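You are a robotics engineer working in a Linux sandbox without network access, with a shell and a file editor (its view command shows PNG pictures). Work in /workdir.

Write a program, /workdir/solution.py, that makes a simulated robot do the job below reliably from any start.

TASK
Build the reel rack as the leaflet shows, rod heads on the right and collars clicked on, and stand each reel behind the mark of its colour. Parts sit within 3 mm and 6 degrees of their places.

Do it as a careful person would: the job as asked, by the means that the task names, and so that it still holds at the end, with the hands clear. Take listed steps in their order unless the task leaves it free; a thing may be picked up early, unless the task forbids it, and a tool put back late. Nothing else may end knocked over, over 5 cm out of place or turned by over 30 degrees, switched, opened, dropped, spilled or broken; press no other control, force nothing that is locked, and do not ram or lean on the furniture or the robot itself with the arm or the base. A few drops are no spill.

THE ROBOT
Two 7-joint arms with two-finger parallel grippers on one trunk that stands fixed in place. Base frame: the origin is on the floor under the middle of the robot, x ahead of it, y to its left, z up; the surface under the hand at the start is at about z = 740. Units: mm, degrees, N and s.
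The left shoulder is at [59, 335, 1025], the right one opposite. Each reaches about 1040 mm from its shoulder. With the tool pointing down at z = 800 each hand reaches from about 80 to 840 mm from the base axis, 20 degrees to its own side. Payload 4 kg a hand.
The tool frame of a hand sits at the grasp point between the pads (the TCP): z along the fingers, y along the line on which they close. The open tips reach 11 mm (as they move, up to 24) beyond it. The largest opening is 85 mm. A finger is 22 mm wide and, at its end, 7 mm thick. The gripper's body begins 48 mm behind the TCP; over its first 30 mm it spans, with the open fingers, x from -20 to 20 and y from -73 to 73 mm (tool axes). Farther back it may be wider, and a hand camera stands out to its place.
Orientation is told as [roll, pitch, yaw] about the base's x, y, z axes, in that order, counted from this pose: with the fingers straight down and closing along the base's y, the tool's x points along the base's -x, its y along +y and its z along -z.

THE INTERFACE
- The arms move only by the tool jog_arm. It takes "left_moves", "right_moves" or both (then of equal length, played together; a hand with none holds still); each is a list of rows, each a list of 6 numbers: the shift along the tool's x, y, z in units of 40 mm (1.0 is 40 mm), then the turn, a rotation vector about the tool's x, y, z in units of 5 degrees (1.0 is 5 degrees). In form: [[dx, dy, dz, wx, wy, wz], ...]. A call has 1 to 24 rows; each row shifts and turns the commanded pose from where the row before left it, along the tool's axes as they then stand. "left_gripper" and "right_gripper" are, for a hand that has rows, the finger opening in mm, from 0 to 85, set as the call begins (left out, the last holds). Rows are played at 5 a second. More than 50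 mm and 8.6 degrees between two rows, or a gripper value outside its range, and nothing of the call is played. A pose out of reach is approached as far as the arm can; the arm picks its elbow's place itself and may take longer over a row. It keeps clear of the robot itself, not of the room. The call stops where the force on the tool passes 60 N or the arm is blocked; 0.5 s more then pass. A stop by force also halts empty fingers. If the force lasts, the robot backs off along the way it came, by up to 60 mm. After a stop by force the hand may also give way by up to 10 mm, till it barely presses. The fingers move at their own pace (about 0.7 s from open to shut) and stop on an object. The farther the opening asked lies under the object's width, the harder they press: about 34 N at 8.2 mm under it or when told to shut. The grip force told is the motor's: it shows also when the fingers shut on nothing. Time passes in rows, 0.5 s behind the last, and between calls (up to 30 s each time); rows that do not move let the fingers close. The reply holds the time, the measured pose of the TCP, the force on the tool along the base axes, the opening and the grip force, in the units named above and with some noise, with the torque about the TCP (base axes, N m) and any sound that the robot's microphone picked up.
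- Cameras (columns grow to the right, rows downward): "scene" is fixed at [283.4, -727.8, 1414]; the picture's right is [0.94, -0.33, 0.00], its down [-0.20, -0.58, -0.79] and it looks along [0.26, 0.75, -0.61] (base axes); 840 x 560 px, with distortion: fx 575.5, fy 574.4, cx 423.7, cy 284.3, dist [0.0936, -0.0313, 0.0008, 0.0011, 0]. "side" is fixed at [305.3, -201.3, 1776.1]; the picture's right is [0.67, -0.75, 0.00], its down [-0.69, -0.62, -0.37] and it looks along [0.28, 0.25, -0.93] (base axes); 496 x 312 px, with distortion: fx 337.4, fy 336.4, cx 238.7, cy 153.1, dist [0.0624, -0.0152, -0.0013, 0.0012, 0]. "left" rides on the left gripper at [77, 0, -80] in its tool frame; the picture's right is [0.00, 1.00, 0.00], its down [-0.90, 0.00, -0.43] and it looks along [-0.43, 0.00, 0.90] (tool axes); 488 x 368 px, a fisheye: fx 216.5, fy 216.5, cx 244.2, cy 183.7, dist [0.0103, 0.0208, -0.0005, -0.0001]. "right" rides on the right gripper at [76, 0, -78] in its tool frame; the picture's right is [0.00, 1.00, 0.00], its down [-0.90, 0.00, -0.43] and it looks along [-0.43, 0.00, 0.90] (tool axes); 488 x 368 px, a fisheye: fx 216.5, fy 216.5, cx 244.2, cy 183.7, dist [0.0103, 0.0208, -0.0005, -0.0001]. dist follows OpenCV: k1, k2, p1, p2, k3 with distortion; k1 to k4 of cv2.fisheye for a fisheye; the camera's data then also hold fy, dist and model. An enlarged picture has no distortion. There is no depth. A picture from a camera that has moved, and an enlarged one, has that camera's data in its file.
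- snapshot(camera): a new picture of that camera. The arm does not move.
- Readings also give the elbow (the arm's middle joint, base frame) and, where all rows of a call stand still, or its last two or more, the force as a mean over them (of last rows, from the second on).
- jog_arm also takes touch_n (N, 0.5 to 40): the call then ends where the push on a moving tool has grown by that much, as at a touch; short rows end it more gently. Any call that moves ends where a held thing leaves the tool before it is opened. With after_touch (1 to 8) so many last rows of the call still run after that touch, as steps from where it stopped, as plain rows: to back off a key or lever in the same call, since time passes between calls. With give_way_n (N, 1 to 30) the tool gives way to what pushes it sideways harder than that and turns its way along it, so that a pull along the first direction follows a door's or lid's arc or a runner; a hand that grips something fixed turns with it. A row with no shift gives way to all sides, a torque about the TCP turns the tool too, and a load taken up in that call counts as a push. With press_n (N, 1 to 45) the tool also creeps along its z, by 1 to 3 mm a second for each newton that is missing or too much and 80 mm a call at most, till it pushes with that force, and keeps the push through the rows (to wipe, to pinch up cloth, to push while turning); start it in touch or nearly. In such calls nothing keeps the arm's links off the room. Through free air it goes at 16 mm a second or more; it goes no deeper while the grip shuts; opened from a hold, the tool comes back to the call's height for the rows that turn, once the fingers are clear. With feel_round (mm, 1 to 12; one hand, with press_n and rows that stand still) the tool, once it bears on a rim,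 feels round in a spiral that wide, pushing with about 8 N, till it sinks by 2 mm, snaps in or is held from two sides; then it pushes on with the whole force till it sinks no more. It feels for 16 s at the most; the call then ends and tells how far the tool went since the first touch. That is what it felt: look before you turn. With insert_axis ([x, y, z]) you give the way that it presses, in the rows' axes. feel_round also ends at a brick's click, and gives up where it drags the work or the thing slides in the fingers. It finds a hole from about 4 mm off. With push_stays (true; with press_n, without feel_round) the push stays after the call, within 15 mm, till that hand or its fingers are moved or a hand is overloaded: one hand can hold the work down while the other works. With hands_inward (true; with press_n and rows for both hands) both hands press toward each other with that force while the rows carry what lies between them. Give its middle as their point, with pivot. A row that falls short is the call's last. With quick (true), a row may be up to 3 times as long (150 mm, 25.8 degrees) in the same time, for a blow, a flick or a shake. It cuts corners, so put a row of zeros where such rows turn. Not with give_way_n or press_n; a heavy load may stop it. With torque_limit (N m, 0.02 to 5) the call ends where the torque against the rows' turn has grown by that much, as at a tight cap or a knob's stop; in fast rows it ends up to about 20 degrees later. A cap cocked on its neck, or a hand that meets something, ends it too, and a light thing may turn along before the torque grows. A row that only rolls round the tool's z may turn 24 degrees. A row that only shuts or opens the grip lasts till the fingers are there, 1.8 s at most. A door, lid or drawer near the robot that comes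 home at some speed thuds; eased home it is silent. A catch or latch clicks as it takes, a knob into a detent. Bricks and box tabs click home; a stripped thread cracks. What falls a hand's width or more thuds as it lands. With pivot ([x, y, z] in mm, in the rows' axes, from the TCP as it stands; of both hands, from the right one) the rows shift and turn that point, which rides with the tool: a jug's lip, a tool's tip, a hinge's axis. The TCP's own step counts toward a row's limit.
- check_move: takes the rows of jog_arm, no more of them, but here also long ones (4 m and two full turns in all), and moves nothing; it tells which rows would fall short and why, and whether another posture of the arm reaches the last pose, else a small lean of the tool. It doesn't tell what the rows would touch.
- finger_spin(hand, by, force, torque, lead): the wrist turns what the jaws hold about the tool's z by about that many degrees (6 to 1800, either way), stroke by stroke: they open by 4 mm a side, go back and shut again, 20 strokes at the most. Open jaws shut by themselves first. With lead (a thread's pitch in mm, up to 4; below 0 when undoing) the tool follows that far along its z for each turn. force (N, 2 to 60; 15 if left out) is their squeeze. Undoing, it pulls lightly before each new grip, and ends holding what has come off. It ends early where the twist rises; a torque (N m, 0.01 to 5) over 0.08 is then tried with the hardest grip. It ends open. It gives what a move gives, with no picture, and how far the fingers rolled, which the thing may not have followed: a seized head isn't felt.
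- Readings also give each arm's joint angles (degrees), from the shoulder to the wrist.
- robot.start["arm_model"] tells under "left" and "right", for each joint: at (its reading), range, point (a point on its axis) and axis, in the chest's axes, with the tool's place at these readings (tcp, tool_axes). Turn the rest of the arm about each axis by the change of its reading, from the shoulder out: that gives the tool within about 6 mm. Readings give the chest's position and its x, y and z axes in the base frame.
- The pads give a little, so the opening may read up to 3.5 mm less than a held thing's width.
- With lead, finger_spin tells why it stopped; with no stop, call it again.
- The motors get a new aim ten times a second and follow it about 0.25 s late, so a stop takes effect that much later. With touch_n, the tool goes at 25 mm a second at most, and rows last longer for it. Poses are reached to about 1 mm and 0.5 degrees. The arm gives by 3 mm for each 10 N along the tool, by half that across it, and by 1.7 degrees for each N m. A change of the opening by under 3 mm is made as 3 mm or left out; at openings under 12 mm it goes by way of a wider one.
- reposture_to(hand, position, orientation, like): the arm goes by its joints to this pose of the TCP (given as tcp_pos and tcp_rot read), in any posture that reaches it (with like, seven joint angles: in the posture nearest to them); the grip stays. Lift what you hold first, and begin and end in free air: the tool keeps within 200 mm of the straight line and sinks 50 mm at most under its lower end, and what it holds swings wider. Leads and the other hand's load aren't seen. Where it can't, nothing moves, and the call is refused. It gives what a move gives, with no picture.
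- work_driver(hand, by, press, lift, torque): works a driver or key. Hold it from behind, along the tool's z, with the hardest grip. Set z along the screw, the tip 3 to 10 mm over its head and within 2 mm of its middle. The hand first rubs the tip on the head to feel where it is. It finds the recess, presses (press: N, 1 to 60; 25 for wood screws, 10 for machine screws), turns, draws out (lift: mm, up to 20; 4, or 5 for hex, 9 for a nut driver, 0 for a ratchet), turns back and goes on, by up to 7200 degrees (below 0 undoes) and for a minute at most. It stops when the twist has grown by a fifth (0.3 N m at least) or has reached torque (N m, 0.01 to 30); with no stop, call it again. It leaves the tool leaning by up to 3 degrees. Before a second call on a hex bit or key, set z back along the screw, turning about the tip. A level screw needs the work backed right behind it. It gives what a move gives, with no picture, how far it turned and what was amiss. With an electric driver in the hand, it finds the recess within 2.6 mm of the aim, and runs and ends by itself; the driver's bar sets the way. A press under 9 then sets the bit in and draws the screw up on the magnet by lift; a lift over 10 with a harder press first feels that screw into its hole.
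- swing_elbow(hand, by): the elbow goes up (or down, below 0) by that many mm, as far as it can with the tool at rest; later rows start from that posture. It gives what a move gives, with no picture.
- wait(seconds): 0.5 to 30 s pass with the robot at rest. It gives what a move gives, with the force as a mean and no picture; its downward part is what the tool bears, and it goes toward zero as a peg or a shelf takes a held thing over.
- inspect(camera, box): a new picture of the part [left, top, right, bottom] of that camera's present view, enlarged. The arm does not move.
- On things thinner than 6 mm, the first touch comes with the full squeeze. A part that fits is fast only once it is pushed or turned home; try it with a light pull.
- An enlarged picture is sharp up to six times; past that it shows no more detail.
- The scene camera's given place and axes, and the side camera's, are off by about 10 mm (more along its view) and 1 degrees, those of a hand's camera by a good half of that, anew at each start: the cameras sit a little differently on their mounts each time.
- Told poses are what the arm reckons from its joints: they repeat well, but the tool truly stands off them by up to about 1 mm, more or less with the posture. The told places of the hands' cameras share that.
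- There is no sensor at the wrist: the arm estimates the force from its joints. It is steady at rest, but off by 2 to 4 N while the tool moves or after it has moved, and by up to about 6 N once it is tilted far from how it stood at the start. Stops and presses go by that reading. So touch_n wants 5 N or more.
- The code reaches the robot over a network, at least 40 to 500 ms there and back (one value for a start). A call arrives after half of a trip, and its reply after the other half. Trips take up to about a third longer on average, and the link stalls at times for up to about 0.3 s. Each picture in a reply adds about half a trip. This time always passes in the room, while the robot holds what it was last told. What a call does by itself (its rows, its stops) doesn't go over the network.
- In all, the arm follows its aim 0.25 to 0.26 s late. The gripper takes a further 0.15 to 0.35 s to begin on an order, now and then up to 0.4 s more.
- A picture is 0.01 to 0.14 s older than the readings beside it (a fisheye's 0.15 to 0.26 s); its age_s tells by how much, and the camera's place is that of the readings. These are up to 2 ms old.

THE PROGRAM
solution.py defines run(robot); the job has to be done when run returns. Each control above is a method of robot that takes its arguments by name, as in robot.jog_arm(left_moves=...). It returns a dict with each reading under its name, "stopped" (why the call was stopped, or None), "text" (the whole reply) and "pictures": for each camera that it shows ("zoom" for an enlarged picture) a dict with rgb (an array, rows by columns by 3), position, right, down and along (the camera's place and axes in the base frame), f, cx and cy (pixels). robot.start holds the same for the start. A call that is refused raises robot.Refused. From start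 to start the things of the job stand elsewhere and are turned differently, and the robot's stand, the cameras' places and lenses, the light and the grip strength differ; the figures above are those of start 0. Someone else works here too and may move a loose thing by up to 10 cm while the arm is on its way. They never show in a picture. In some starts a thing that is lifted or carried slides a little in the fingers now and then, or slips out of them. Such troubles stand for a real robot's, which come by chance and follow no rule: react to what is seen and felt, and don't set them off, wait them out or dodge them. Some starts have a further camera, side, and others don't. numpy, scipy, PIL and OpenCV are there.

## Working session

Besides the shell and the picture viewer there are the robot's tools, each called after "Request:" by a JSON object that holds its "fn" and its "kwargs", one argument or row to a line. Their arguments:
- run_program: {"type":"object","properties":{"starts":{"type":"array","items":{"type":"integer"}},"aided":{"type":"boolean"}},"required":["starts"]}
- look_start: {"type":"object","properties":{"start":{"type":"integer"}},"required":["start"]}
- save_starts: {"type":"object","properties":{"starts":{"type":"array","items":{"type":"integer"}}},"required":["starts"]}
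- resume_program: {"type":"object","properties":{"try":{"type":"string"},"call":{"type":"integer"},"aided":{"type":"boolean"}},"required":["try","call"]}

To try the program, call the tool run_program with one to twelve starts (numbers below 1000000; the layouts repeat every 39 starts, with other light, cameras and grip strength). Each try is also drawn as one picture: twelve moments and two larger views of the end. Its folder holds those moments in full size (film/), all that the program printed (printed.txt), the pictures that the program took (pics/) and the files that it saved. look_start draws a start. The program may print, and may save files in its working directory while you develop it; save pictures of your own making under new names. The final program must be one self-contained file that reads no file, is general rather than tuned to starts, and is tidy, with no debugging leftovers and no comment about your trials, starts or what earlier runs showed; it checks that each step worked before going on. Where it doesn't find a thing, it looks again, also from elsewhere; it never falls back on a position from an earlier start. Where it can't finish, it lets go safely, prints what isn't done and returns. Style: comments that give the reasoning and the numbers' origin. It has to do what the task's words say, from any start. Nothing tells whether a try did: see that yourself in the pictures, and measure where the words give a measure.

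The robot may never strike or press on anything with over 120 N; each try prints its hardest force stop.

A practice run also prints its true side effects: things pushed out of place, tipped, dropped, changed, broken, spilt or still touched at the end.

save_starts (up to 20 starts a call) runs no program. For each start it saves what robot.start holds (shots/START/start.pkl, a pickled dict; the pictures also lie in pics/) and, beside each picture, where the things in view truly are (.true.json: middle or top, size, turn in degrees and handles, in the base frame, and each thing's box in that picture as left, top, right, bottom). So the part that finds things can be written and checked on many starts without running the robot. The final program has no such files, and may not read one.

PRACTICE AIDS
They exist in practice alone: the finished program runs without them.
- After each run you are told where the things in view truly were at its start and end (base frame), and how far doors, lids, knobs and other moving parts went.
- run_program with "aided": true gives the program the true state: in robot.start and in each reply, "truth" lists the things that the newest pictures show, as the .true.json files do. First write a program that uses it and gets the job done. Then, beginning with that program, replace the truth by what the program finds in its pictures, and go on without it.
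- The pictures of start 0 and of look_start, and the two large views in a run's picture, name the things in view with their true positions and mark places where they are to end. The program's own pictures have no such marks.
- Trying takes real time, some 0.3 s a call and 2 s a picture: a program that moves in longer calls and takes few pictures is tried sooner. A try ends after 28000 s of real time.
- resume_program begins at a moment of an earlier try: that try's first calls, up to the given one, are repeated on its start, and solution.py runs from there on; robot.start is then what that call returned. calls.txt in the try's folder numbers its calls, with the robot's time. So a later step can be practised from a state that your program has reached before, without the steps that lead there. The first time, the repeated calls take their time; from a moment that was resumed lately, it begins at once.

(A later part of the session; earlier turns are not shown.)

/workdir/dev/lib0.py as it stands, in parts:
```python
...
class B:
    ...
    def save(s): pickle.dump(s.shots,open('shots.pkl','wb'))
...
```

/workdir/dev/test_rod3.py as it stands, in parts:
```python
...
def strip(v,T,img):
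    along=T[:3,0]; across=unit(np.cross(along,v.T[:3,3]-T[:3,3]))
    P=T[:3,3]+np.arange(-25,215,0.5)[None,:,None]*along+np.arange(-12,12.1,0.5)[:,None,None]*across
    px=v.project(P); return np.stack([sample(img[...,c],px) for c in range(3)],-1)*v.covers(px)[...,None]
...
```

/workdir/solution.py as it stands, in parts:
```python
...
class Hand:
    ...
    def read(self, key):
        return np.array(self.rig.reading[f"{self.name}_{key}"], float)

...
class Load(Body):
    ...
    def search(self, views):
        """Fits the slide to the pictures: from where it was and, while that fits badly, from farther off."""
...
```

Request:
{"fn": "run_program", "kwargs": {
  "starts": [26,27,28,29,30,31,32]
}}

```text
start 26: the program ran to its end; ended at 872 s after 454 calls; force stops 0; side effects: none; picture: runs/041_start26/film.png
truly, at the start (base frame, mm): reel rack base middle [498.0, -114.0, 763.0], turned -97.0 degrees; black divider middle [447.0, 255.0, 771.0], turned -63.0 degrees; black divider middle [529.0, 179.0, 771.0], turned -86.0 degrees; black divider middle [416.0, 140.0, 771.0], turned -97.0 degrees; black divider middle [543.0, 99.0, 771.0], turned -102.0 degrees; black divider middle [651.0, 13.0, 771.0], turned -85.0 degrees; steel rod middle [645.0, -329.0, 758.0], turned 1.0 degrees; steel rod middle [695.0, -326.0, 758.0], turned 1.0 degrees; grey tape guide middle [678.0, -118.0, 750.0], turned -97.0 degrees; blue reel middle [722.0, 237.0, 793.0], turned 18.0 degrees; yellow reel middle [706.0, 188.0, 793.0], turned 18.0 degrees; red reel middle [690.0, 140.0, 793.0], turned 18.0 degrees; green reel middle [675.0, 92.0, 793.0], turned 18.0 degrees; orange collar middle [748.0, -172.0, 749.0], turned 36.0 degrees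; orange collar middle [623.0, -186.0, 749.0], turned 72.0 degrees; blue servo middle [507.0, 337.0, 757.0], turned -93.0 degrees
truly, at the end (base frame, mm): reel rack base middle [403.0, -100.0, 763.0], turned -90.0 degrees; black divider middle [420.0, -174.0, 781.0], turned -90.0 degrees; black divider middle [420.0, -136.0, 781.0], turned -90.0 degrees; black divider middle [420.0, -100.0, 781.0], turned -90.0 degrees; black divider middle [420.0, -63.0, 781.0], turned -90.0 degrees; black divider middle [420.0, -27.0, 781.0], turned -90.0 degrees; steel rod middle [454.0, -103.0, 773.0], turned 180.0 degrees; steel rod middle [386.0, -103.0, 773.0], turned -180.0 degrees; grey tape guide middle [354.0, -100.0, 768.0], turned 90.0 degrees; blue reel middle [420.0, -119.0, 816.0], turned -179.0 degrees; yellow reel middle [420.0, -156.0, 816.0], turned -17.0 degrees; red reel middle [420.0, -82.0, 816.0], turned 0.0 degrees; green reel middle [420.0, -45.0, 816.0], turned -1.0 degrees; orange collar middle [386.0, 2.0, 773.0], turned 180.0 degrees; orange collar middle [454.0, 2.0, 773.0], turned 180.0 degrees; blue servo middle [504.0, 449.0, 757.0], turned -97.0 degrees
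The rack is built and the reels stand in it.

start 27: the program ran to its end; ended at 818 s after 472 calls; force stops 0; side effects: none; picture: runs/041_start27/film.png
truly, at the start (base frame, mm): reel rack base middle [501.0, -135.0, 763.0], turned -54.0 degrees; black divider middle [457.0, 174.0, 771.0], turned -108.0 degrees; black divider middle [550.0, 256.0, 771.0], turned -70.0 degrees; black divider middle [447.0, 104.0, 771.0], turned -89.0 degrees; black divider middle [577.0, 197.0, 771.0], turned -82.0 degrees; black divider middle [504.0, 42.0, 771.0], turned -64.0 degrees; steel rod middle [663.0, -260.0, 758.0], turned -12.0 degrees; steel rod middle [712.0, -269.0, 758.0], turned -12.0 degrees; grey tape guide middle [776.0, -238.0, 750.0], turned -99.0 degrees; blue reel middle [724.0, 254.0, 793.0], turned 41.0 degrees; yellow reel middle [728.0, 204.0, 793.0], turned 41.0 degrees; red reel middle [733.0, 153.0, 793.0], turned 41.0 degrees; green reel middle [737.0, 103.0, 793.0], turned 41.0 degrees; orange collar middle [656.0, -84.0, 749.0], turned 90.0 degrees; orange collar middle [791.0, -39.0, 749.0], turned 78.0 degrees; rod rest middle [688.0, -265.0, 750.0], turned -100.0 degrees
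truly, at the end (base frame, mm): reel rack base middle [404.0, -100.0, 763.0], turned -90.0 degrees; black divider middle [420.0, -100.0, 781.0], turned -90.0 degrees; black divider middle [420.0, -174.0, 781.0], turned -90.0 degrees; black divider middle [420.0, -64.0, 781.0], turned -90.0 degrees; black divider middle [420.0, -137.0, 781.0], turned -90.0 degrees; black divider middle [421.0, -26.0, 781.0], turned -90.0 degrees; steel rod middle [454.0, -103.0, 773.0], turned 0.0 degrees; steel rod middle [386.0, -102.0, 773.0], turned 180.0 degrees; grey tape guide middle [354.0, -99.0, 768.0], turned 90.0 degrees; blue reel middle [420.0, -118.0, 816.0], turned 68.0 degrees; yellow reel middle [420.0, -154.0, 816.0], turned -169.0 degrees; red reel middle [420.0, -82.0, 816.0], turned 180.0 degrees; green reel middle [420.0, -46.0, 816.0], turned -180.0 degrees; orange collar middle [455.0, 2.0, 773.0], turned 0.0 degrees; orange collar middle [386.0, 3.0, 773.0], turned 179.0 degrees; blue servo middle [560.0, 443.0, 757.0], turned -81.0 degrees
The rack is built and the reels stand in it.

start 28: the program ran to its end; ended at 1097 s after 527 calls; force stops 0; side effects: none; picture: runs/041_start28/film.png
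truly, at the start (base frame, mm): reel rack base middle [521.0, -5.0, 763.0], turned 107.0 degrees; black divider middle [445.0, 392.0, 771.0], turned -79.0 degrees; black divider middle [573.0, 358.0, 771.0], turned -89.0 degrees; black divider middle [432.0, 304.0, 771.0], turned -58.0 degrees; black divider middle [542.0, 160.0, 771.0], turned -84.0 degrees; black divider middle [581.0, 227.0, 771.0], turned -105.0 degrees; steel rod middle [662.0, -232.0, 758.0], turned -30.0 degrees; steel rod middle [706.0, -255.0, 758.0], turned -30.0 degrees; grey tape guide middle [673.0, -28.0, 750.0], turned -91.0 degrees; blue reel middle [722.0, 355.0, 793.0], turned 34.0 degrees; yellow reel middle [720.0, 305.0, 793.0], turned 34.0 degrees; red reel middle [717.0, 254.0, 793.0], turned 34.0 degrees; green reel middle [715.0, 203.0, 793.0], turned 34.0 degrees; orange collar middle [688.0, 113.0, 749.0], turned 83.0 degrees; orange collar middle [752.0, -1.0, 749.0], turned 47.0 degrees; blue servo middle [507.0, 487.0, 757.0], turned -93.0 degrees
truly, at the end (base frame, mm): reel rack base middle [406.0, -99.0, 763.0], turned -90.0 degrees; black divider middle [423.0, -173.0, 781.0], turned -90.0 degrees; black divider middle [423.0, -136.0, 781.0], turned -90.0 degrees; black divider middle [423.0, -100.0, 781.0], turned -90.0 degrees; black divider middle [423.0, -25.0, 781.0], turned -90.0 degrees; black divider middle [423.0, -62.0, 781.0], turned -90.0 degrees; steel rod middle [457.0, -102.0, 773.0], turned 0.0 degrees; steel rod middle [389.0, -102.0, 773.0], turned 0.0 degrees; grey tape guide middle [356.0, -100.0, 768.0], turned 90.0 degrees; blue reel middle [423.0, -118.0, 816.0], turned 167.0 degrees; yellow reel middle [423.0, -154.0, 816.0], turned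 -166.0 degrees; red reel middle [423.0, -81.0, 816.0], turned 0.0 degrees; green reel middle [422.0, -44.0, 816.0], turned 178.0 degrees; orange collar middle [388.0, 3.0, 773.0], turned 1.0 degrees; orange collar middle [457.0, 4.0, 773.0], turned 1.0 degrees; blue servo middle [507.0, 487.0, 757.0], turned -93.0 degrees
front collar: the collar has moved
blue reel: stopped in row 7 (left hand): the held thing left the tool; the commanded pose is now the measured one
The rack is built and the reels stand in it.

start 29: the program ran to its end; ended at 941 s after 494 calls; force stops 0; side effects: none; picture: runs/041_start29/film.png
truly, at the start (base frame, mm): reel rack base middle [477.0, -109.0, 763.0], turned -16.0 degrees; black divider middle [610.0, 324.0, 771.0], turned -78.0 degrees; black divider middle [602.0, 256.0, 771.0], turned -65.0 degrees; black divider middle [523.0, 201.0, 771.0], turned -93.0 degrees; black divider middle [533.0, 64.0, 771.0], turned -99.0 degrees; black divider middle [568.0, 16.0, 771.0], turned -89.0 degrees; steel rod middle [641.0, -366.0, 758.0], turned -1.0 degrees; steel rod middle [691.0, -365.0, 758.0], turned -1.0 degrees; grey tape guide middle [705.0, -108.0, 750.0], turned -107.0 degrees; blue reel middle [731.0, 237.0, 793.0], turned 36.0 degrees; yellow reel middle [730.0, 186.0, 793.0], turned 36.0 degrees; red reel middle [730.0, 135.0, 793.0], turned 36.0 degrees; green reel middle [730.0, 85.0, 793.0], turned 36.0 degrees; orange collar middle [794.0, -110.0, 749.0], turned 110.0 degrees; orange collar middle [730.0, -2.0, 749.0], turned 66.0 degrees; blue servo middle [557.0, 387.0, 757.0], turned -93.0 degrees
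truly, at the end (base frame, mm): reel rack base middle [403.0, -99.0, 763.0], turned -90.0 degrees; black divider middle [420.0, -173.0, 781.0], turned -90.0 degrees; black divider middle [420.0, -136.0, 781.0], turned -90.0 degrees; black divider middle [420.0, -100.0, 781.0], turned -90.0 degrees; black divider middle [420.0, -63.0, 781.0], turned -90.0 degrees; black divider middle [421.0, -26.0, 781.0], turned -90.0 degrees; steel rod middle [454.0, -102.0, 773.0], turned 0.0 degrees; steel rod middle [386.0, -102.0, 773.0], turned 0.0 degrees; grey tape guide middle [354.0, -99.0, 768.0], turned 90.0 degrees; blue reel middle [420.0, -118.0, 816.0], turned -180.0 degrees; yellow reel middle [420.0, -154.0, 816.0], turned -93.0 degrees; red reel middle [420.0, -82.0, 816.0], turned 180.0 degrees; green reel middle [420.0, -44.0, 816.0], turned 180.0 degrees; orange collar middle [386.0, 3.0, 773.0], turned -1.0 degrees; orange collar middle [455.0, 3.0, 773.0], turned 180.0 degrees; blue servo middle [560.0, 443.0, 757.0], turned -81.0 degrees
divider 4: stopped in row 20 (left hand): the held thing left the tool; the commanded pose is now the measured one
The rack is built and the reels stand in it.

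start 30: the program ran to its end; ended at 942 s after 470 calls; force stops 0; side effects: none; picture: runs/041_start30/film.png
truly, at the start (base frame, mm): reel rack base middle [498.0, -182.0, 763.0], turned -123.0 degrees; black divider middle [510.0, 258.0, 771.0], turned -104.0 degrees; black divider middle [504.0, 200.0, 771.0], turned -90.0 degrees; black divider middle [403.0, 27.0, 771.0], turned -92.0 degrees; black divider middle [536.0, -2.0, 771.0], turned -76.0 degrees; black divider middle [525.0, 51.0, 771.0], turned -79.0 degrees; steel rod middle [656.0, -257.0, 758.0], turned 4.0 degrees; steel rod middle [706.0, -251.0, 758.0], turned 4.0 degrees; grey tape guide middle [772.0, -1.0, 750.0], turned -90.0 degrees; blue reel middle [669.0, 240.0, 793.0], turned 33.0 degrees; yellow reel middle [665.0, 189.0, 793.0], turned 33.0 degrees; red reel middle [662.0, 139.0, 793.0], turned 33.0 degrees; green reel middle [659.0, 88.0, 793.0], turned 33.0 degrees; orange collar middle [703.0, -36.0, 749.0], turned 50.0 degrees; orange collar middle [732.0, -86.0, 749.0], turned 109.0 degrees; rod rest middle [681.0, -254.0, 750.0], turned -84.0 degrees
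truly, at the end (base frame, mm): reel rack base middle [393.0, -99.0, 763.0], turned -89.0 degrees; black divider middle [411.0, -173.0, 781.0], turned -89.0 degrees; black divider middle [410.0, -136.0, 781.0], turned -89.0 degrees; black divider middle [410.0, -62.0, 781.0], turned -89.0 degrees; black divider middle [410.0, -25.0, 781.0], turned -89.0 degrees; black divider middle [410.0, -99.0, 781.0], turned -89.0 degrees; steel rod middle [444.0, -101.0, 773.0], turned 0.0 degrees; steel rod middle [376.0, -102.0, 773.0], turned -179.0 degrees; grey tape guide middle [344.0, -100.0, 768.0], turned -90.0 degrees; blue reel middle [410.0, -118.0, 816.0], turned 0.0 degrees; yellow reel middle [410.0, -154.0, 816.0], turned 62.0 degrees; red reel middle [410.0, -81.0, 816.0], turned 0.0 degrees; green reel middle [409.0, -44.0, 816.0], turned 0.0 degrees; orange collar middle [443.0, 4.0, 773.0], turned 1.0 degrees; orange collar middle [375.0, 3.0, 773.0], turned -180.0 degrees; blue servo middle [504.0, 449.0, 757.0], turned -97.0 degrees
tape guide: no guide is in sight
The rack is built and the reels stand in it.

start 31: the program ran to its end; ended at 846 s after 451 calls; force stops 0; side effects: none; picture: runs/041_start31/film.png
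truly, at the start (base frame, mm): reel rack base middle [508.0, -19.0, 763.0], turned 13.0 degrees; black divider middle [395.0, 231.0, 771.0], turned -51.0 degrees; black divider middle [540.0, 335.0, 771.0], turned -62.0 degrees; black divider middle [521.0, 253.0, 771.0], turned -102.0 degrees; black divider middle [509.0, 201.0, 771.0], turned -80.0 degrees; black divider middle [488.0, 117.0, 771.0], turned -101.0 degrees; steel rod middle [582.0, -278.0, 758.0], turned -20.0 degrees; steel rod middle [629.0, -294.0, 758.0], turned -20.0 degrees; grey tape guide middle [678.0, 29.0, 750.0], turned -106.0 degrees; blue reel middle [716.0, 351.0, 793.0], turned 22.0 degrees; yellow reel middle [703.0, 302.0, 793.0], turned 22.0 degrees; red reel middle [691.0, 253.0, 793.0], turned 22.0 degrees; green reel middle [679.0, 204.0, 793.0], turned 22.0 degrees; orange collar middle [749.0, -59.0, 749.0], turned 62.0 degrees; orange collar middle [689.0, -80.0, 749.0], turned 80.0 degrees; rod rest middle [605.0, -286.0, 750.0], turned -108.0 degrees
truly, at the end (base frame, mm): reel rack base middle [404.0, -100.0, 763.0], turned -90.0 degrees; black divider middle [421.0, -100.0, 781.0], turned -90.0 degrees; black divider middle [420.0, -173.0, 781.0], turned -90.0 degrees; black divider middle [421.0, -137.0, 781.0], turned -90.0 degrees; black divider middle [421.0, -64.0, 781.0], turned -90.0 degrees; black divider middle [421.0, -27.0, 781.0], turned -90.0 degrees; steel rod middle [455.0, -103.0, 773.0], turned 0.0 degrees; steel rod middle [387.0, -103.0, 773.0], turned 0.0 degrees; grey tape guide middle [354.0, -100.0, 768.0], turned 90.0 degrees; blue reel middle [421.0, -119.0, 816.0], turned 24.0 degrees; yellow reel middle [420.0, -155.0, 816.0], turned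 -1.0 degrees; red reel middle [421.0, -82.0, 816.0], turned -178.0 degrees; green reel middle [421.0, -46.0, 816.0], turned 180.0 degrees; orange collar middle [387.0, 3.0, 773.0], turned 180.0 degrees; orange collar middle [455.0, 2.0, 773.0], turned 3.0 degrees; blue servo middle [507.0, 437.0, 757.0], turned -93.0 degrees
The rack is built and the reels stand in it.

start 32: the program ran to its end; ended at 805 s after 471 calls; force stops 0; side effects: none; picture: runs/041_start32/film.png
truly, at the start (base frame, mm): reel rack base middle [445.0, -73.0, 763.0], turned 0.0 degrees; black divider middle [509.0, 304.0, 771.0], turned -117.0 degrees; black divider middle [514.0, 245.0, 771.0], turned -84.0 degrees; black divider middle [389.0, 98.0, 771.0], turned -117.0 degrees; black divider middle [487.0, 172.0, 771.0], turned -93.0 degrees; black divider middle [652.0, 38.0, 771.0], turned -77.0 degrees; steel rod middle [634.0, -256.0, 758.0], turned -8.0 degrees; steel rod middle [683.0, -261.0, 758.0], turned -8.0 degrees; grey tape guide middle [493.0, -288.0, 750.0], turned -88.0 degrees; blue reel middle [685.0, 269.0, 793.0], turned 45.0 degrees; yellow reel middle [692.0, 219.0, 793.0], turned 45.0 degrees; red reel middle [700.0, 169.0, 793.0], turned 45.0 degrees; green reel middle [707.0, 119.0, 793.0], turned 45.0 degrees; orange collar middle [681.0, -55.0, 749.0], turned 70.0 degrees; orange collar middle [760.0, 10.0, 749.0], turned 91.0 degrees; rod rest middle [659.0, -259.0, 750.0], turned -96.0 degrees
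truly, at the end (base frame, mm): reel rack base middle [396.0, -100.0, 763.0], turned -90.0 degrees; black divider middle [413.0, -174.0, 781.0], turned -89.0 degrees; black divider middle [413.0, -137.0, 781.0], turned -90.0 degrees; black divider middle [413.0, -63.0, 781.0], turned -90.0 degrees; black divider middle [413.0, -101.0, 781.0], turned -90.0 degrees; black divider middle [412.0, -27.0, 781.0], turned -89.0 degrees; steel rod middle [447.0, -103.0, 773.0], turned 0.0 degrees; steel rod middle [378.0, -104.0, 773.0], turned -180.0 degrees; grey tape guide middle [346.0, -101.0, 768.0], turned 90.0 degrees; blue reel middle [413.0, -117.0, 816.0], turned 48.0 degrees; yellow reel middle [413.0, -155.0, 816.0], turned 14.0 degrees; red reel middle [412.0, -82.0, 816.0], turned -43.0 degrees; green reel middle [412.0, -45.0, 816.0], turned 1.0 degrees; orange collar middle [446.0, 3.0, 773.0], turned 1.0 degrees; orange collar middle [378.0, 2.0, 773.0], turned 0.0 degrees; blue servo middle [510.0, 443.0, 757.0], turned -81.0 degrees
The rack is built and the reels stand in it.
```

```bash
cd /workdir; cmp solution.py versions/final_a.py && echo same; ls runs | tail -8; ls runs/041_start30
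```

```text
same
040_start553
041_start26
041_start27
041_start28
041_start29
041_start30
041_start31
041_start32
calls.txt
film
film.png
pics
printed.txt
solution.py
```

View /workdir/runs/041_start30/film.png

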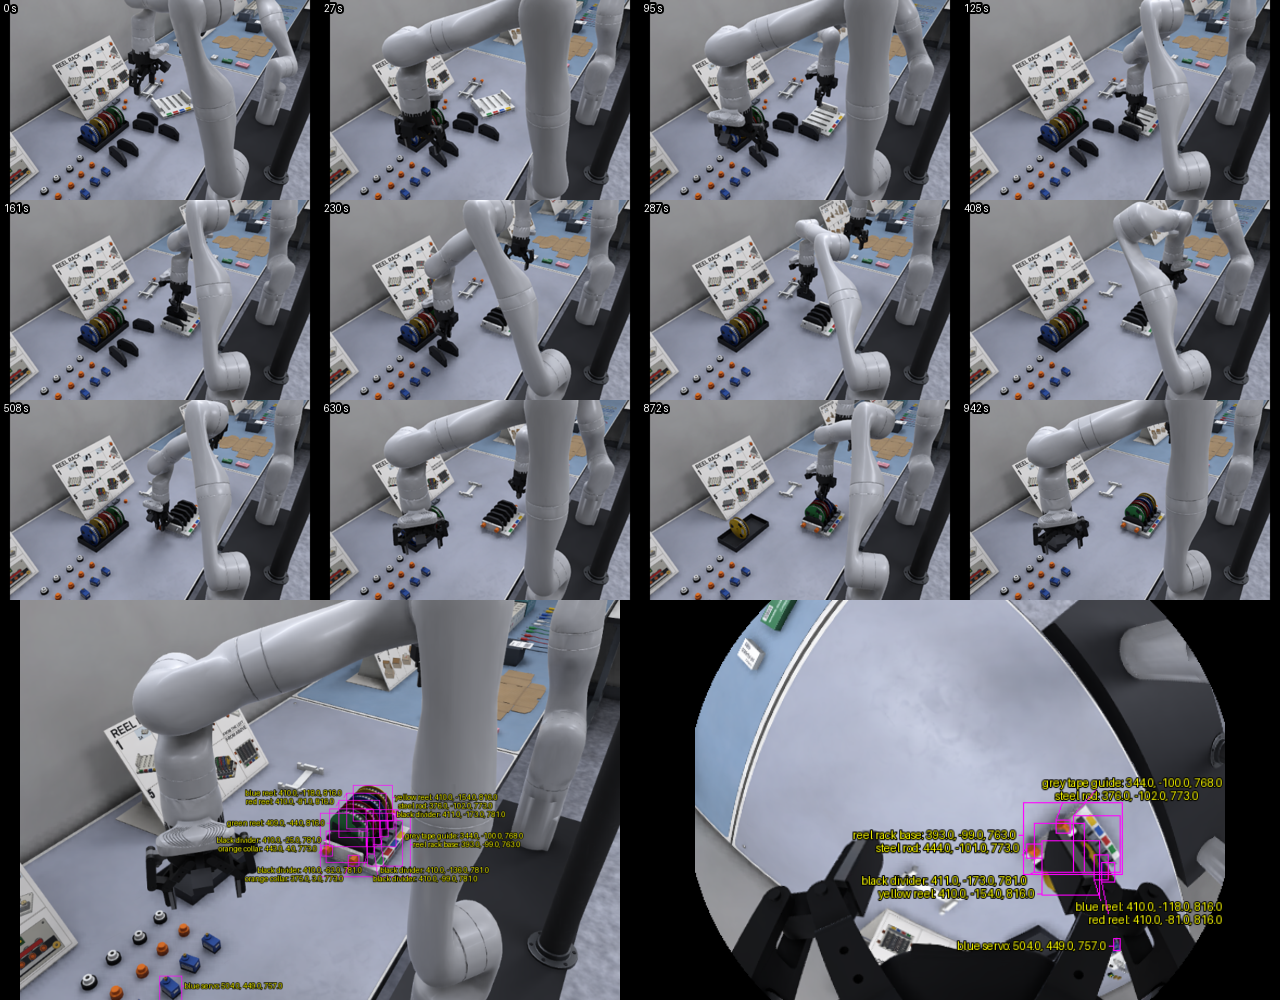

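Request:
{"fn": "run_program", "kwargs": {
  "starts": [33,34,35,36,37,38]
}}

```text
start 33: the program ran to its end; ended at 898 s after 465 calls; force stops 0; side effects: none; picture: runs/042_start33/film.png
truly, at the start (base frame, mm): reel rack base middle [498.0, -137.0, 763.0], turned 25.0 degrees; black divider middle [601.0, 295.0, 771.0], turned -90.0 degrees; black divider middle [451.0, 199.0, 771.0], turned -119.0 degrees; black divider middle [573.0, 209.0, 771.0], turned -71.0 degrees; black divider middle [598.0, 163.0, 771.0], turned -91.0 degrees; black divider middle [527.0, 15.0, 771.0], turned -88.0 degrees; steel rod middle [678.0, -344.0, 758.0], turned -23.0 degrees; steel rod middle [725.0, -362.0, 758.0], turned -23.0 degrees; grey tape guide middle [515.0, 75.0, 750.0], turned 170.0 degrees; blue reel middle [738.0, 247.0, 793.0], turned 49.0 degrees; yellow reel middle [749.0, 198.0, 793.0], turned 49.0 degrees; red reel middle [761.0, 149.0, 793.0], turned 49.0 degrees; green reel middle [772.0, 99.0, 793.0], turned 49.0 degrees; orange collar middle [771.0, -126.0, 749.0], turned 56.0 degrees; orange collar middle [675.0, -122.0, 749.0], turned 113.0 degrees; rod rest middle [702.0, -353.0, 750.0], turned -111.0 degrees
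truly, at the end (base frame, mm): reel rack base middle [403.0, -109.0, 763.0], turned -90.0 degrees; black divider middle [419.0, -183.0, 781.0], turned -90.0 degrees; black divider middle [420.0, -110.0, 781.0], turned -90.0 degrees; black divider middle [420.0, -146.0, 781.0], turned -90.0 degrees; black divider middle [419.0, -73.0, 781.0], turned -90.0 degrees; black divider middle [420.0, -37.0, 781.0], turned -90.0 degrees; steel rod middle [453.0, -112.0, 773.0], turned 180.0 degrees; steel rod middle [385.0, -112.0, 773.0], turned 0.0 degrees; grey tape guide middle [353.0, -109.0, 768.0], turned 90.0 degrees; blue reel middle [419.0, -128.0, 816.0], turned -2.0 degrees; yellow reel middle [419.0, -165.0, 816.0], turned 180.0 degrees; red reel middle [419.0, -92.0, 816.0], turned 180.0 degrees; green reel middle [419.0, -55.0, 816.0], turned 180.0 degrees; orange collar middle [385.0, -7.0, 773.0], turned 0.0 degrees; orange collar middle [453.0, -7.0, 773.0], turned 180.0 degrees; blue servo middle [560.0, 443.0, 757.0], turned -81.0 degrees
The rack is built and the reels stand in it.

start 34: the program ran to its end; ended at 1069 s after 498 calls; force stops 0; side effects: none; picture: runs/042_start34/film.png
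truly, at the start (base frame, mm): reel rack base middle [552.0, -187.0, 763.0], turned 173.0 degrees; black divider middle [493.0, 355.0, 771.0], turned -101.0 degrees; black divider middle [462.0, 285.0, 771.0], turned -129.0 degrees; black divider middle [591.0, 289.0, 771.0], turned -100.0 degrees; black divider middle [602.0, 219.0, 771.0], turned -100.0 degrees; black divider middle [507.0, 161.0, 771.0], turned -114.0 degrees; steel rod middle [734.0, -254.0, 758.0], turned -9.0 degrees; steel rod middle [784.0, -260.0, 758.0], turned -9.0 degrees; grey tape guide middle [515.0, 38.0, 750.0], turned 66.0 degrees; blue reel middle [740.0, 280.0, 793.0], turned 37.0 degrees; yellow reel middle [741.0, 229.0, 793.0], turned 37.0 degrees; red reel middle [741.0, 179.0, 793.0], turned 37.0 degrees; green reel middle [742.0, 128.0, 793.0], turned 37.0 degrees; orange collar middle [665.0, -29.0, 749.0], turned 36.0 degrees; orange collar middle [737.0, 2.0, 749.0], turned 50.0 degrees; rod rest middle [759.0, -258.0, 750.0], turned -97.0 degrees
truly, at the end (base frame, mm): reel rack base middle [384.0, -100.0, 763.0], turned -90.0 degrees; black divider middle [401.0, -174.0, 781.0], turned -90.0 degrees; black divider middle [401.0, -100.0, 781.0], turned -90.0 degrees; black divider middle [401.0, -137.0, 781.0], turned -90.0 degrees; black divider middle [401.0, -63.0, 781.0], turned -90.0 degrees; black divider middle [401.0, -26.0, 781.0], turned -90.0 degrees; steel rod middle [435.0, -103.0, 773.0], turned 180.0 degrees; steel rod middle [367.0, -103.0, 773.0], turned 0.0 degrees; grey tape guide middle [335.0, -100.0, 768.0], turned -90.0 degrees; blue reel middle [401.0, -119.0, 816.0], turned -159.0 degrees; yellow reel middle [401.0, -156.0, 816.0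], turned -91.0 degrees; red reel middle [401.0, -82.0, 816.0], turned 180.0 degrees; green reel middle [401.0, -45.0, 816.0], turned 180.0 degrees; orange collar middle [435.0, 2.0, 773.0], turned 180.0 degrees; orange collar middle [367.0, 2.0, 773.0], turned 180.0 degrees; blue servo middle [557.0, 437.0, 757.0], turned -93.0 degrees
front collar: stopped in row 18 (right hand): the held thing left the tool; the commanded pose is now the measured one
yellow reel: stopped in row 5 (left hand): the held thing left the tool; the commanded pose is now the measured one
The rack is built and the reels stand in it.

start 35: the program ran to its end; ended at 1342 s after 600 calls; force stops 0; side effects: none; picture: runs/042_start35/film.png
truly, at the start (base frame, mm): reel rack base middle [459.0, 7.0, 763.0], turned -154.0 degrees; black divider middle [399.0, 267.0, 771.0], turned -84.0 degrees; black divider middle [535.0, 291.0, 771.0], turned -108.0 degrees; black divider middle [533.0, 246.0, 771.0], turned -87.0 degrees; black divider middle [443.0, 197.0, 771.0], turned -76.0 degrees; black divider middle [411.0, 154.0, 771.0], turned -88.0 degrees; steel rod middle [636.0, -274.0, 758.0], turned 36.0 degrees; steel rod middle [676.0, -243.0, 758.0], turned 36.0 degrees; grey tape guide middle [678.0, -20.0, 750.0], turned -91.0 degrees; blue reel middle [676.0, 320.0, 793.0], turned 52.0 degrees; yellow reel middle [690.0, 271.0, 793.0], turned 52.0 degrees; red reel middle [704.0, 223.0, 793.0], turned 52.0 degrees; green reel middle [718.0, 174.0, 793.0], turned 52.0 degrees; orange collar middle [772.0, -14.0, 749.0], turned 80.0 degrees; orange collar middle [714.0, -30.0, 749.0], turned 60.0 degrees; rod rest middle [656.0, -259.0, 750.0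], turned -52.0 degrees
truly, at the end (base frame, mm): reel rack base middle [404.0, -98.0, 763.0], turned -89.0 degrees; black divider middle [421.0, -135.0, 781.0], turned -89.0 degrees; black divider middle [421.0, -172.0, 781.0], turned -89.0 degrees; black divider middle [420.0, -98.0, 781.0], turned -90.0 degrees; black divider middle [420.0, -61.0, 781.0], turned -89.0 degrees; black divider middle [419.0, -24.0, 781.0], turned -90.0 degrees; steel rod middle [386.0, -101.0, 773.0], turned -179.0 degrees; steel rod middle [454.0, -100.0, 773.0], turned -179.0 degrees; grey tape guide middle [354.0, -98.0, 768.0], turned 91.0 degrees; blue reel middle [421.0, -117.0, 816.0], turned -2.0 degrees; yellow reel middle [421.0, -153.0, 816.0], turned 0.0 degrees; red reel middle [420.0, -79.0, 816.0], turned -179.0 degrees; green reel middle [420.0, -43.0, 816.0], turned -179.0 degrees; orange collar middle [385.0, 4.0, 773.0], turned 1.0 degrees; orange collar middle [453.0, 5.0, 773.0], turned -180.0 degrees; blue servo middle [507.0, 437.0, 757.0], turned -93.0 degrees
placing the base: stopped in row 7 (left hand): the held thing left the tool; the commanded pose is now the measured one
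back rod: stopped in row 13 (right hand): the held thing left the tool; the commanded pose is now the measured one
front rod: no rod is in sight
front rod: stopped in row 1 (right hand): the held thing left the tool; the commanded pose is now the measured one
tape guide: stopped in row 15 (left hand): the held thing left the tool; the commanded pose is now the measured one
The rack is built and the reels stand in it.

start 36: the program ran to its end; ended at 959 s after 509 calls; force stops 0; side effects: none; picture: runs/042_start36/film.png
truly, at the start (base frame, mm): reel rack base middle [516.0, 114.0, 763.0], turned -115.0 degrees; black divider middle [493.0, 448.0, 771.0], turned -84.0 degrees; black divider middle [566.0, 390.0, 771.0], turned -87.0 degrees; black divider middle [698.0, 206.0, 771.0], turned -80.0 degrees; black divider middle [505.0, 324.0, 771.0], turned -84.0 degrees; black divider middle [602.0, 282.0, 771.0], turned -96.0 degrees; steel rod middle [623.0, -141.0, 758.0], turned 22.0 degrees; steel rod middle [669.0, -120.0, 758.0], turned 22.0 degrees; grey tape guide middle [726.0, 93.0, 750.0], turned -94.0 degrees; blue reel middle [734.0, 446.0, 793.0], turned 37.0 degrees; yellow reel middle [735.0, 395.0, 793.0], turned 37.0 degrees; red reel middle [735.0, 345.0, 793.0], turned 37.0 degrees; green reel middle [736.0, 294.0, 793.0], turned 37.0 degrees; orange collar middle [814.0, 139.0, 749.0], turned 96.0 degrees; orange collar middle [798.0, -1.0, 749.0], turned 102.0 degrees; rod rest middle [646.0, -131.0, 750.0], turned -66.0 degrees
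truly, at the end (base frame, mm): reel rack base middle [404.0, -100.0, 763.0], turned -90.0 degrees; black divider middle [421.0, -174.0, 781.0], turned -90.0 degrees; black divider middle [421.0, -137.0, 781.0], turned -90.0 degrees; black divider middle [421.0, -27.0, 781.0], turned -90.0 degrees; black divider middle [421.0, -100.0, 781.0], turned -90.0 degrees; black divider middle [421.0, -64.0, 781.0], turned -90.0 degrees; steel rod middle [455.0, -103.0, 773.0], turned 180.0 degrees; steel rod middle [387.0, -102.0, 773.0], turned 180.0 degrees; grey tape guide middle [355.0, -100.0, 768.0], turned 90.0 degrees; blue reel middle [421.0, -118.0, 816.0], turned 5.0 degrees; yellow reel middle [421.0, -155.0, 816.0], turned -1.0 degrees; red reel middle [421.0, -82.0, 816.0], turned 179.0 degrees; green reel middle [421.0, -45.0, 816.0], turned 180.0 degrees; orange collar middle [387.0, 3.0, 773.0], turned 0.0 degrees; orange collar middle [455.0, 3.0, 773.0], turned 180.0 degrees; blue servo middle [557.0, 537.0, 757.0], turned -93.0 degrees
front collar: stopped in row 9 (left hand): the held thing left the tool; the commanded pose is now the measured one
front collar: stopped in row 24 (left hand): the held thing left the tool; the commanded pose is now the measured one
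The rack is built and the reels stand in it.

start 37: the program ran to its end; ended at 1029 s after 506 calls; force stops 0; side effects: none; picture: runs/042_start37/film.png
truly, at the start (base frame, mm): reel rack base middle [451.0, 16.0, 763.0], turned 60.0 degrees; black divider middle [547.0, 428.0, 771.0], turned -92.0 degrees; black divider middle [453.0, 342.0, 771.0], turned -89.0 degrees; black divider middle [403.0, 176.0, 771.0], turned -83.0 degrees; black divider middle [443.0, 247.0, 771.0], turned -88.0 degrees; black divider middle [530.0, 202.0, 771.0], turned -96.0 degrees; steel rod middle [641.0, -216.0, 758.0], turned 11.0 degrees; steel rod middle [690.0, -205.0, 758.0], turned 11.0 degrees; grey tape guide middle [637.0, 3.0, 750.0], turned 113.0 degrees; blue reel middle [705.0, 341.0, 793.0], turned 24.0 degrees; yellow reel middle [694.0, 292.0, 793.0], turned 24.0 degrees; red reel middle [683.0, 242.0, 793.0], turned 24.0 degrees; green reel middle [672.0, 193.0, 793.0], turned 24.0 degrees; orange collar middle [745.0, -14.0, 749.0], turned 61.0 degrees; orange collar middle [663.0, 112.0, 749.0], turned 45.0 degrees; blue servo middle [507.0, 487.0, 757.0], turned -93.0 degrees
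truly, at the end (base frame, mm): reel rack base middle [403.0, -99.0, 763.0], turned -90.0 degrees; black divider middle [419.0, -173.0, 781.0], turned -90.0 degrees; black divider middle [419.0, -136.0, 781.0], turned -90.0 degrees; black divider middle [419.0, -25.0, 781.0], turned -90.0 degrees; black divider middle [419.0, -99.0, 781.0], turned -90.0 degrees; black divider middle [419.0, -62.0, 781.0], turned -90.0 degrees; steel rod middle [453.0, -101.0, 773.0], turned -180.0 degrees; steel rod middle [385.0, -102.0, 773.0], turned -180.0 degrees; grey tape guide middle [353.0, -100.0, 768.0], turned -90.0 degrees; blue reel middle [419.0, -118.0, 816.0], turned -99.0 degrees; yellow reel middle [419.0, -154.0, 816.0], turned -7.0 degrees; red reel middle [419.0, -81.0, 816.0], turned -179.0 degrees; green reel middle [419.0, -43.0, 816.0], turned -4.0 degrees; orange collar middle [453.0, 4.0, 773.0], turned 0.0 degrees; orange collar middle [385.0, 4.0, 773.0], turned -180.0 degrees; blue servo middle [507.0, 487.0, 757.0], turned -93.0 degrees
placing the base: the base has moved
tape guide: stopped in row 8 (left hand): the held thing left the tool; the commanded pose is now the measured one
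The rack is built and the reels stand in it.

start 38: the program ran to its end; ended at 805 s after 458 calls; force stops 0; side effects: none; picture: runs/042_start38/film.png
truly, at the start (base frame, mm): reel rack base middle [518.0, 50.0, 763.0], turned 97.0 degrees; black divider middle [558.0, 404.0, 771.0], turned -81.0 degrees; black divider middle [523.0, 344.0, 771.0], turned -93.0 degrees; black divider middle [559.0, 279.0, 771.0], turned -89.0 degrees; black divider middle [557.0, 241.0, 771.0], turned -87.0 degrees; black divider middle [406.0, 205.0, 771.0], turned -55.0 degrees; steel rod middle [597.0, -277.0, 758.0], turned -4.0 degrees; steel rod middle [647.0, -279.0, 758.0], turned -4.0 degrees; grey tape guide middle [668.0, 19.0, 750.0], turned -90.0 degrees; blue reel middle [704.0, 389.0, 793.0], turned 30.0 degrees; yellow reel middle [699.0, 338.0, 793.0], turned 30.0 degrees; red reel middle [693.0, 288.0, 793.0], turned 30.0 degrees; green reel middle [688.0, 237.0, 793.0], turned 30.0 degrees; orange collar middle [741.0, 6.0, 749.0], turned 99.0 degrees; orange collar middle [732.0, 165.0, 749.0], turned 84.0 degrees; blue servo middle [507.0, 487.0, 757.0], turned -93.0 degrees
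truly, at the end (base frame, mm): reel rack base middle [404.0, -100.0, 763.0], turned -90.0 degrees; black divider middle [421.0, -173.0, 781.0], turned -90.0 degrees; black divider middle [421.0, -137.0, 781.0], turned -90.0 degrees; black divider middle [421.0, -99.0, 781.0], turned -89.0 degrees; black divider middle [420.0, -63.0, 781.0], turned -89.0 degrees; black divider middle [420.0, -27.0, 781.0], turned -90.0 degrees; steel rod middle [455.0, -102.0, 773.0], turned -180.0 degrees; steel rod middle [386.0, -102.0, 773.0], turned -180.0 degrees; grey tape guide middle [355.0, -100.0, 768.0], turned 90.0 degrees; blue reel middle [421.0, -119.0, 816.0], turned -180.0 degrees; yellow reel middle [421.0, -155.0, 816.0], turned 0.0 degrees; red reel middle [421.0, -81.0, 816.0], turned 0.0 degrees; green reel middle [420.0, -45.0, 816.0], turned 0.0 degrees; orange collar middle [454.0, 3.0, 773.0], turned -180.0 degrees; orange collar middle [386.0, 3.0, 773.0], turned 178.0 degrees; blue servo middle [507.0, 487.0, 757.0], turned -93.0 degrees
The rack is built and the reels stand in it.
```

```bash
cd /workdir; cmp solution.py versions/final_a.py && echo same; ls runs/042_start35/pics | tail -6; python3 - <<'EOF'
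import glob
from PIL import Image, ImageDraw
runs=sorted(glob.glob('runs/04[12]_*'))
M=Image.new('RGB',(5*300,3*300))
for i,r in enumerate(runs):
    z=sorted(glob.glob(r+'/pics/*zoom*.png'))
    im=Image.open(z[-1]).convert('RGB').resize((300,300),Image.LANCZOS); ImageDraw.Draw(im).text((4,4),r[-7:],fill=(255,255,0))
    M.paste(im,((i%5)*300,(i//5)*300))
M.save('tmp/ends.png')
EOF
```

```text
same
646_zoom.json
646_zoom.png
649_zoom.json
649_zoom.png
651_zoom.json
651_zoom.png
```

View /workdir/tmp/ends.png

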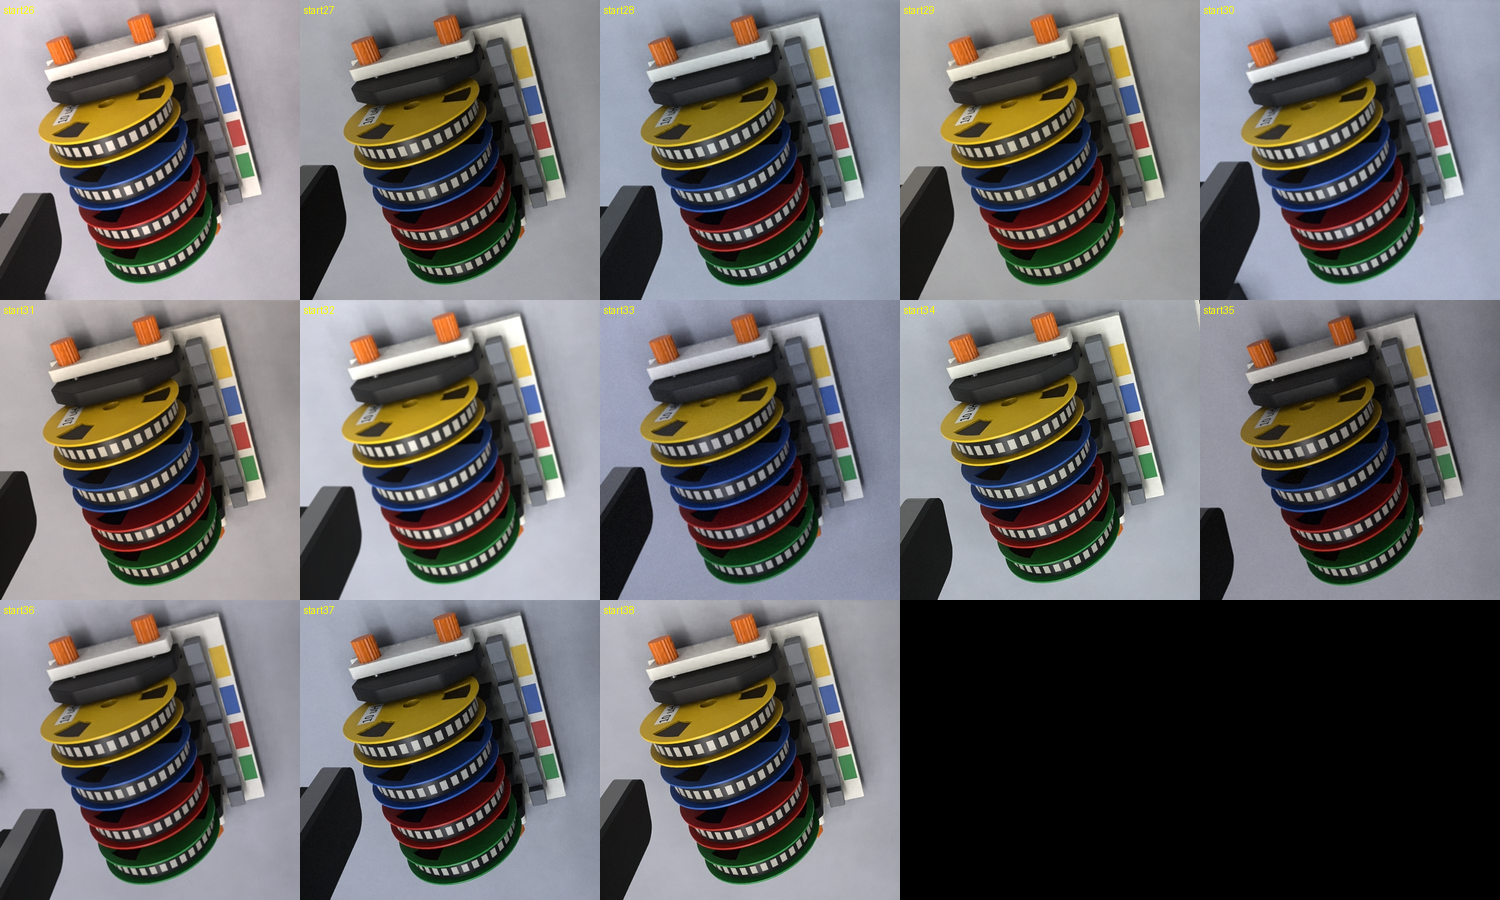

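```bash
cd /workdir; python3 - <<'EOF'
import ast,re,collections
src=open('solution.py').read(); t=ast.parse(src)
loads=collections.Counter(n.id for n in ast.walk(t) if isinstance(n,ast.Name) and isinstance(n.ctx,ast.Load))
attrs=collections.Counter(n.attr for n in ast.walk(t) if isinstance(n,ast.Attribute) and isinstance(n.ctx,ast.Load))
for f in ast.walk(t):
    if isinstance(f,ast.FunctionDef):
        st={n.id for n in ast.walk(f) if isinstance(n,ast.Name) and isinstance(n.ctx,ast.Store)}|{a.arg for a in f.args.args}
        ld={n.id for n in ast.walk(f) if isinstance(n,ast.Name) and isinstance(n.ctx,ast.Load)}
        if st-ld-{'_','self'}: print('unused local',f.name,st-ld-{'_','self'})
        if not loads[f.name] and not attrs[f.name] and f.name not in('run','__init__'): print('unused def',f.name)
for n in t.body:
    if isinstance(n,ast.Assign):
        for x in ast.walk(n.targets[0]):
            if isinstance(x,ast.Name) and not loads[x.id]: print('unused const',x.id)
print([l.strip()[:110] for l in src.split('\n') if re.search(r'\b(trial run|start \d|earlier run|debug|TODO|truth|pickle)\b|\bopen\(',l)])
print([l.strip()[:90] for l in src.split('\n') if 'print(' in l])
EOF
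cat runs/04[12]_*/printed.txt | sed -E 's/^[a-z 0-9]*: //; s/stopped in row [0-9]+ \([a-z]+ hand\): //' | cut -c1-45 | sort | uniq -c; grep -l "left the tool" runs/04[12]_*/printed.txt | wc -l
```

```text
unused const PEG_TOP
[]
['print(f"{name}: {setback}")', 'print(f"{name} broke off: {error!r}")', 'print("Not done: " + ", ".join(undone) if undone else "The rack is built and the reels sta']
     13 The rack is built and the reels stand in it.
      1 no guide is in sight
      1 no rod is in sight
      1 the base has moved
      1 the collar has moved
     11 the held thing left the tool; the commanded p
6
```

View /workdir/runs/042_start35/film.png

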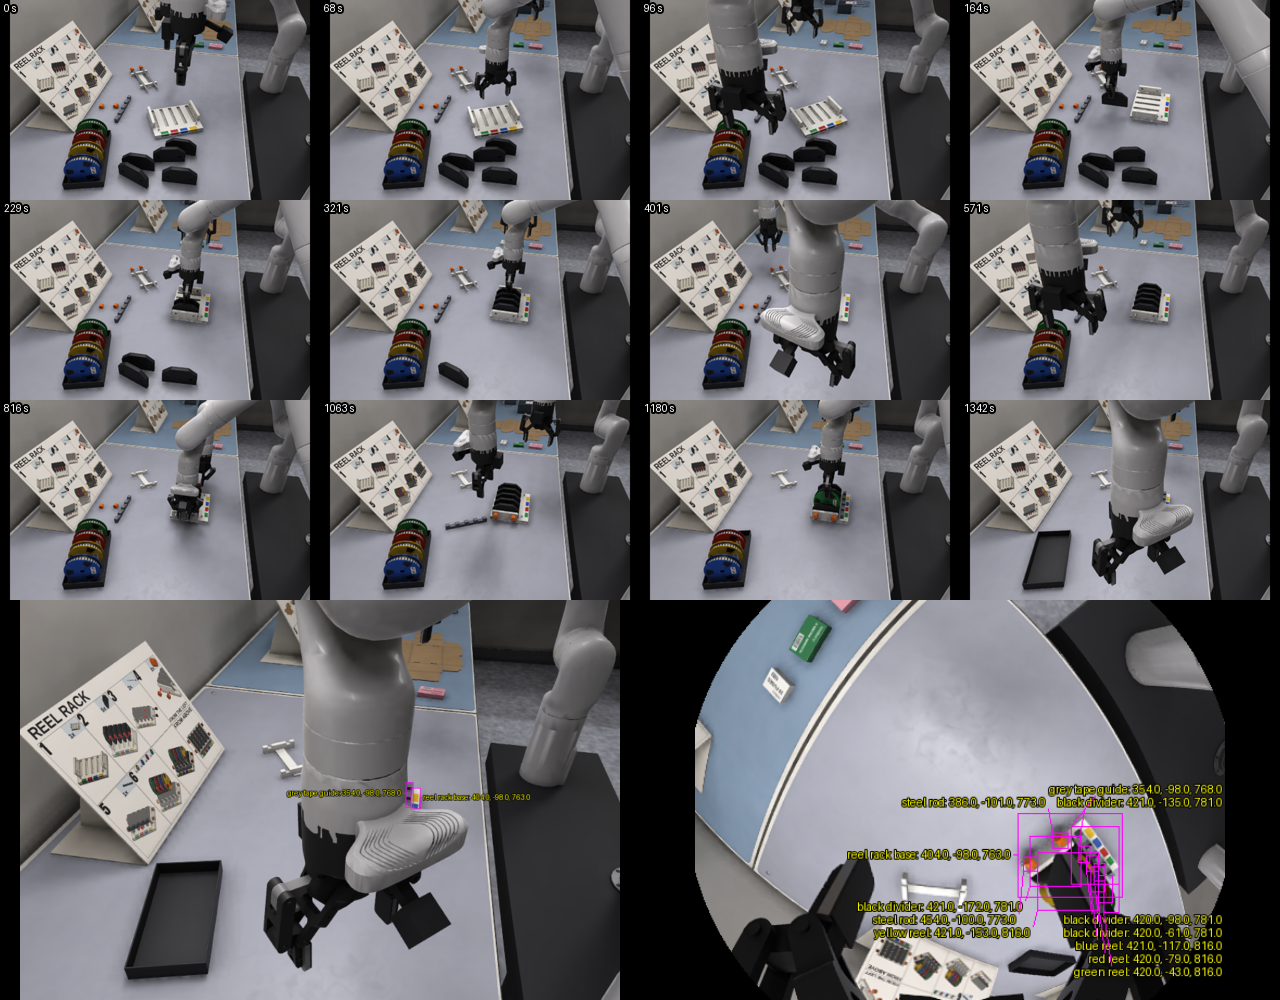

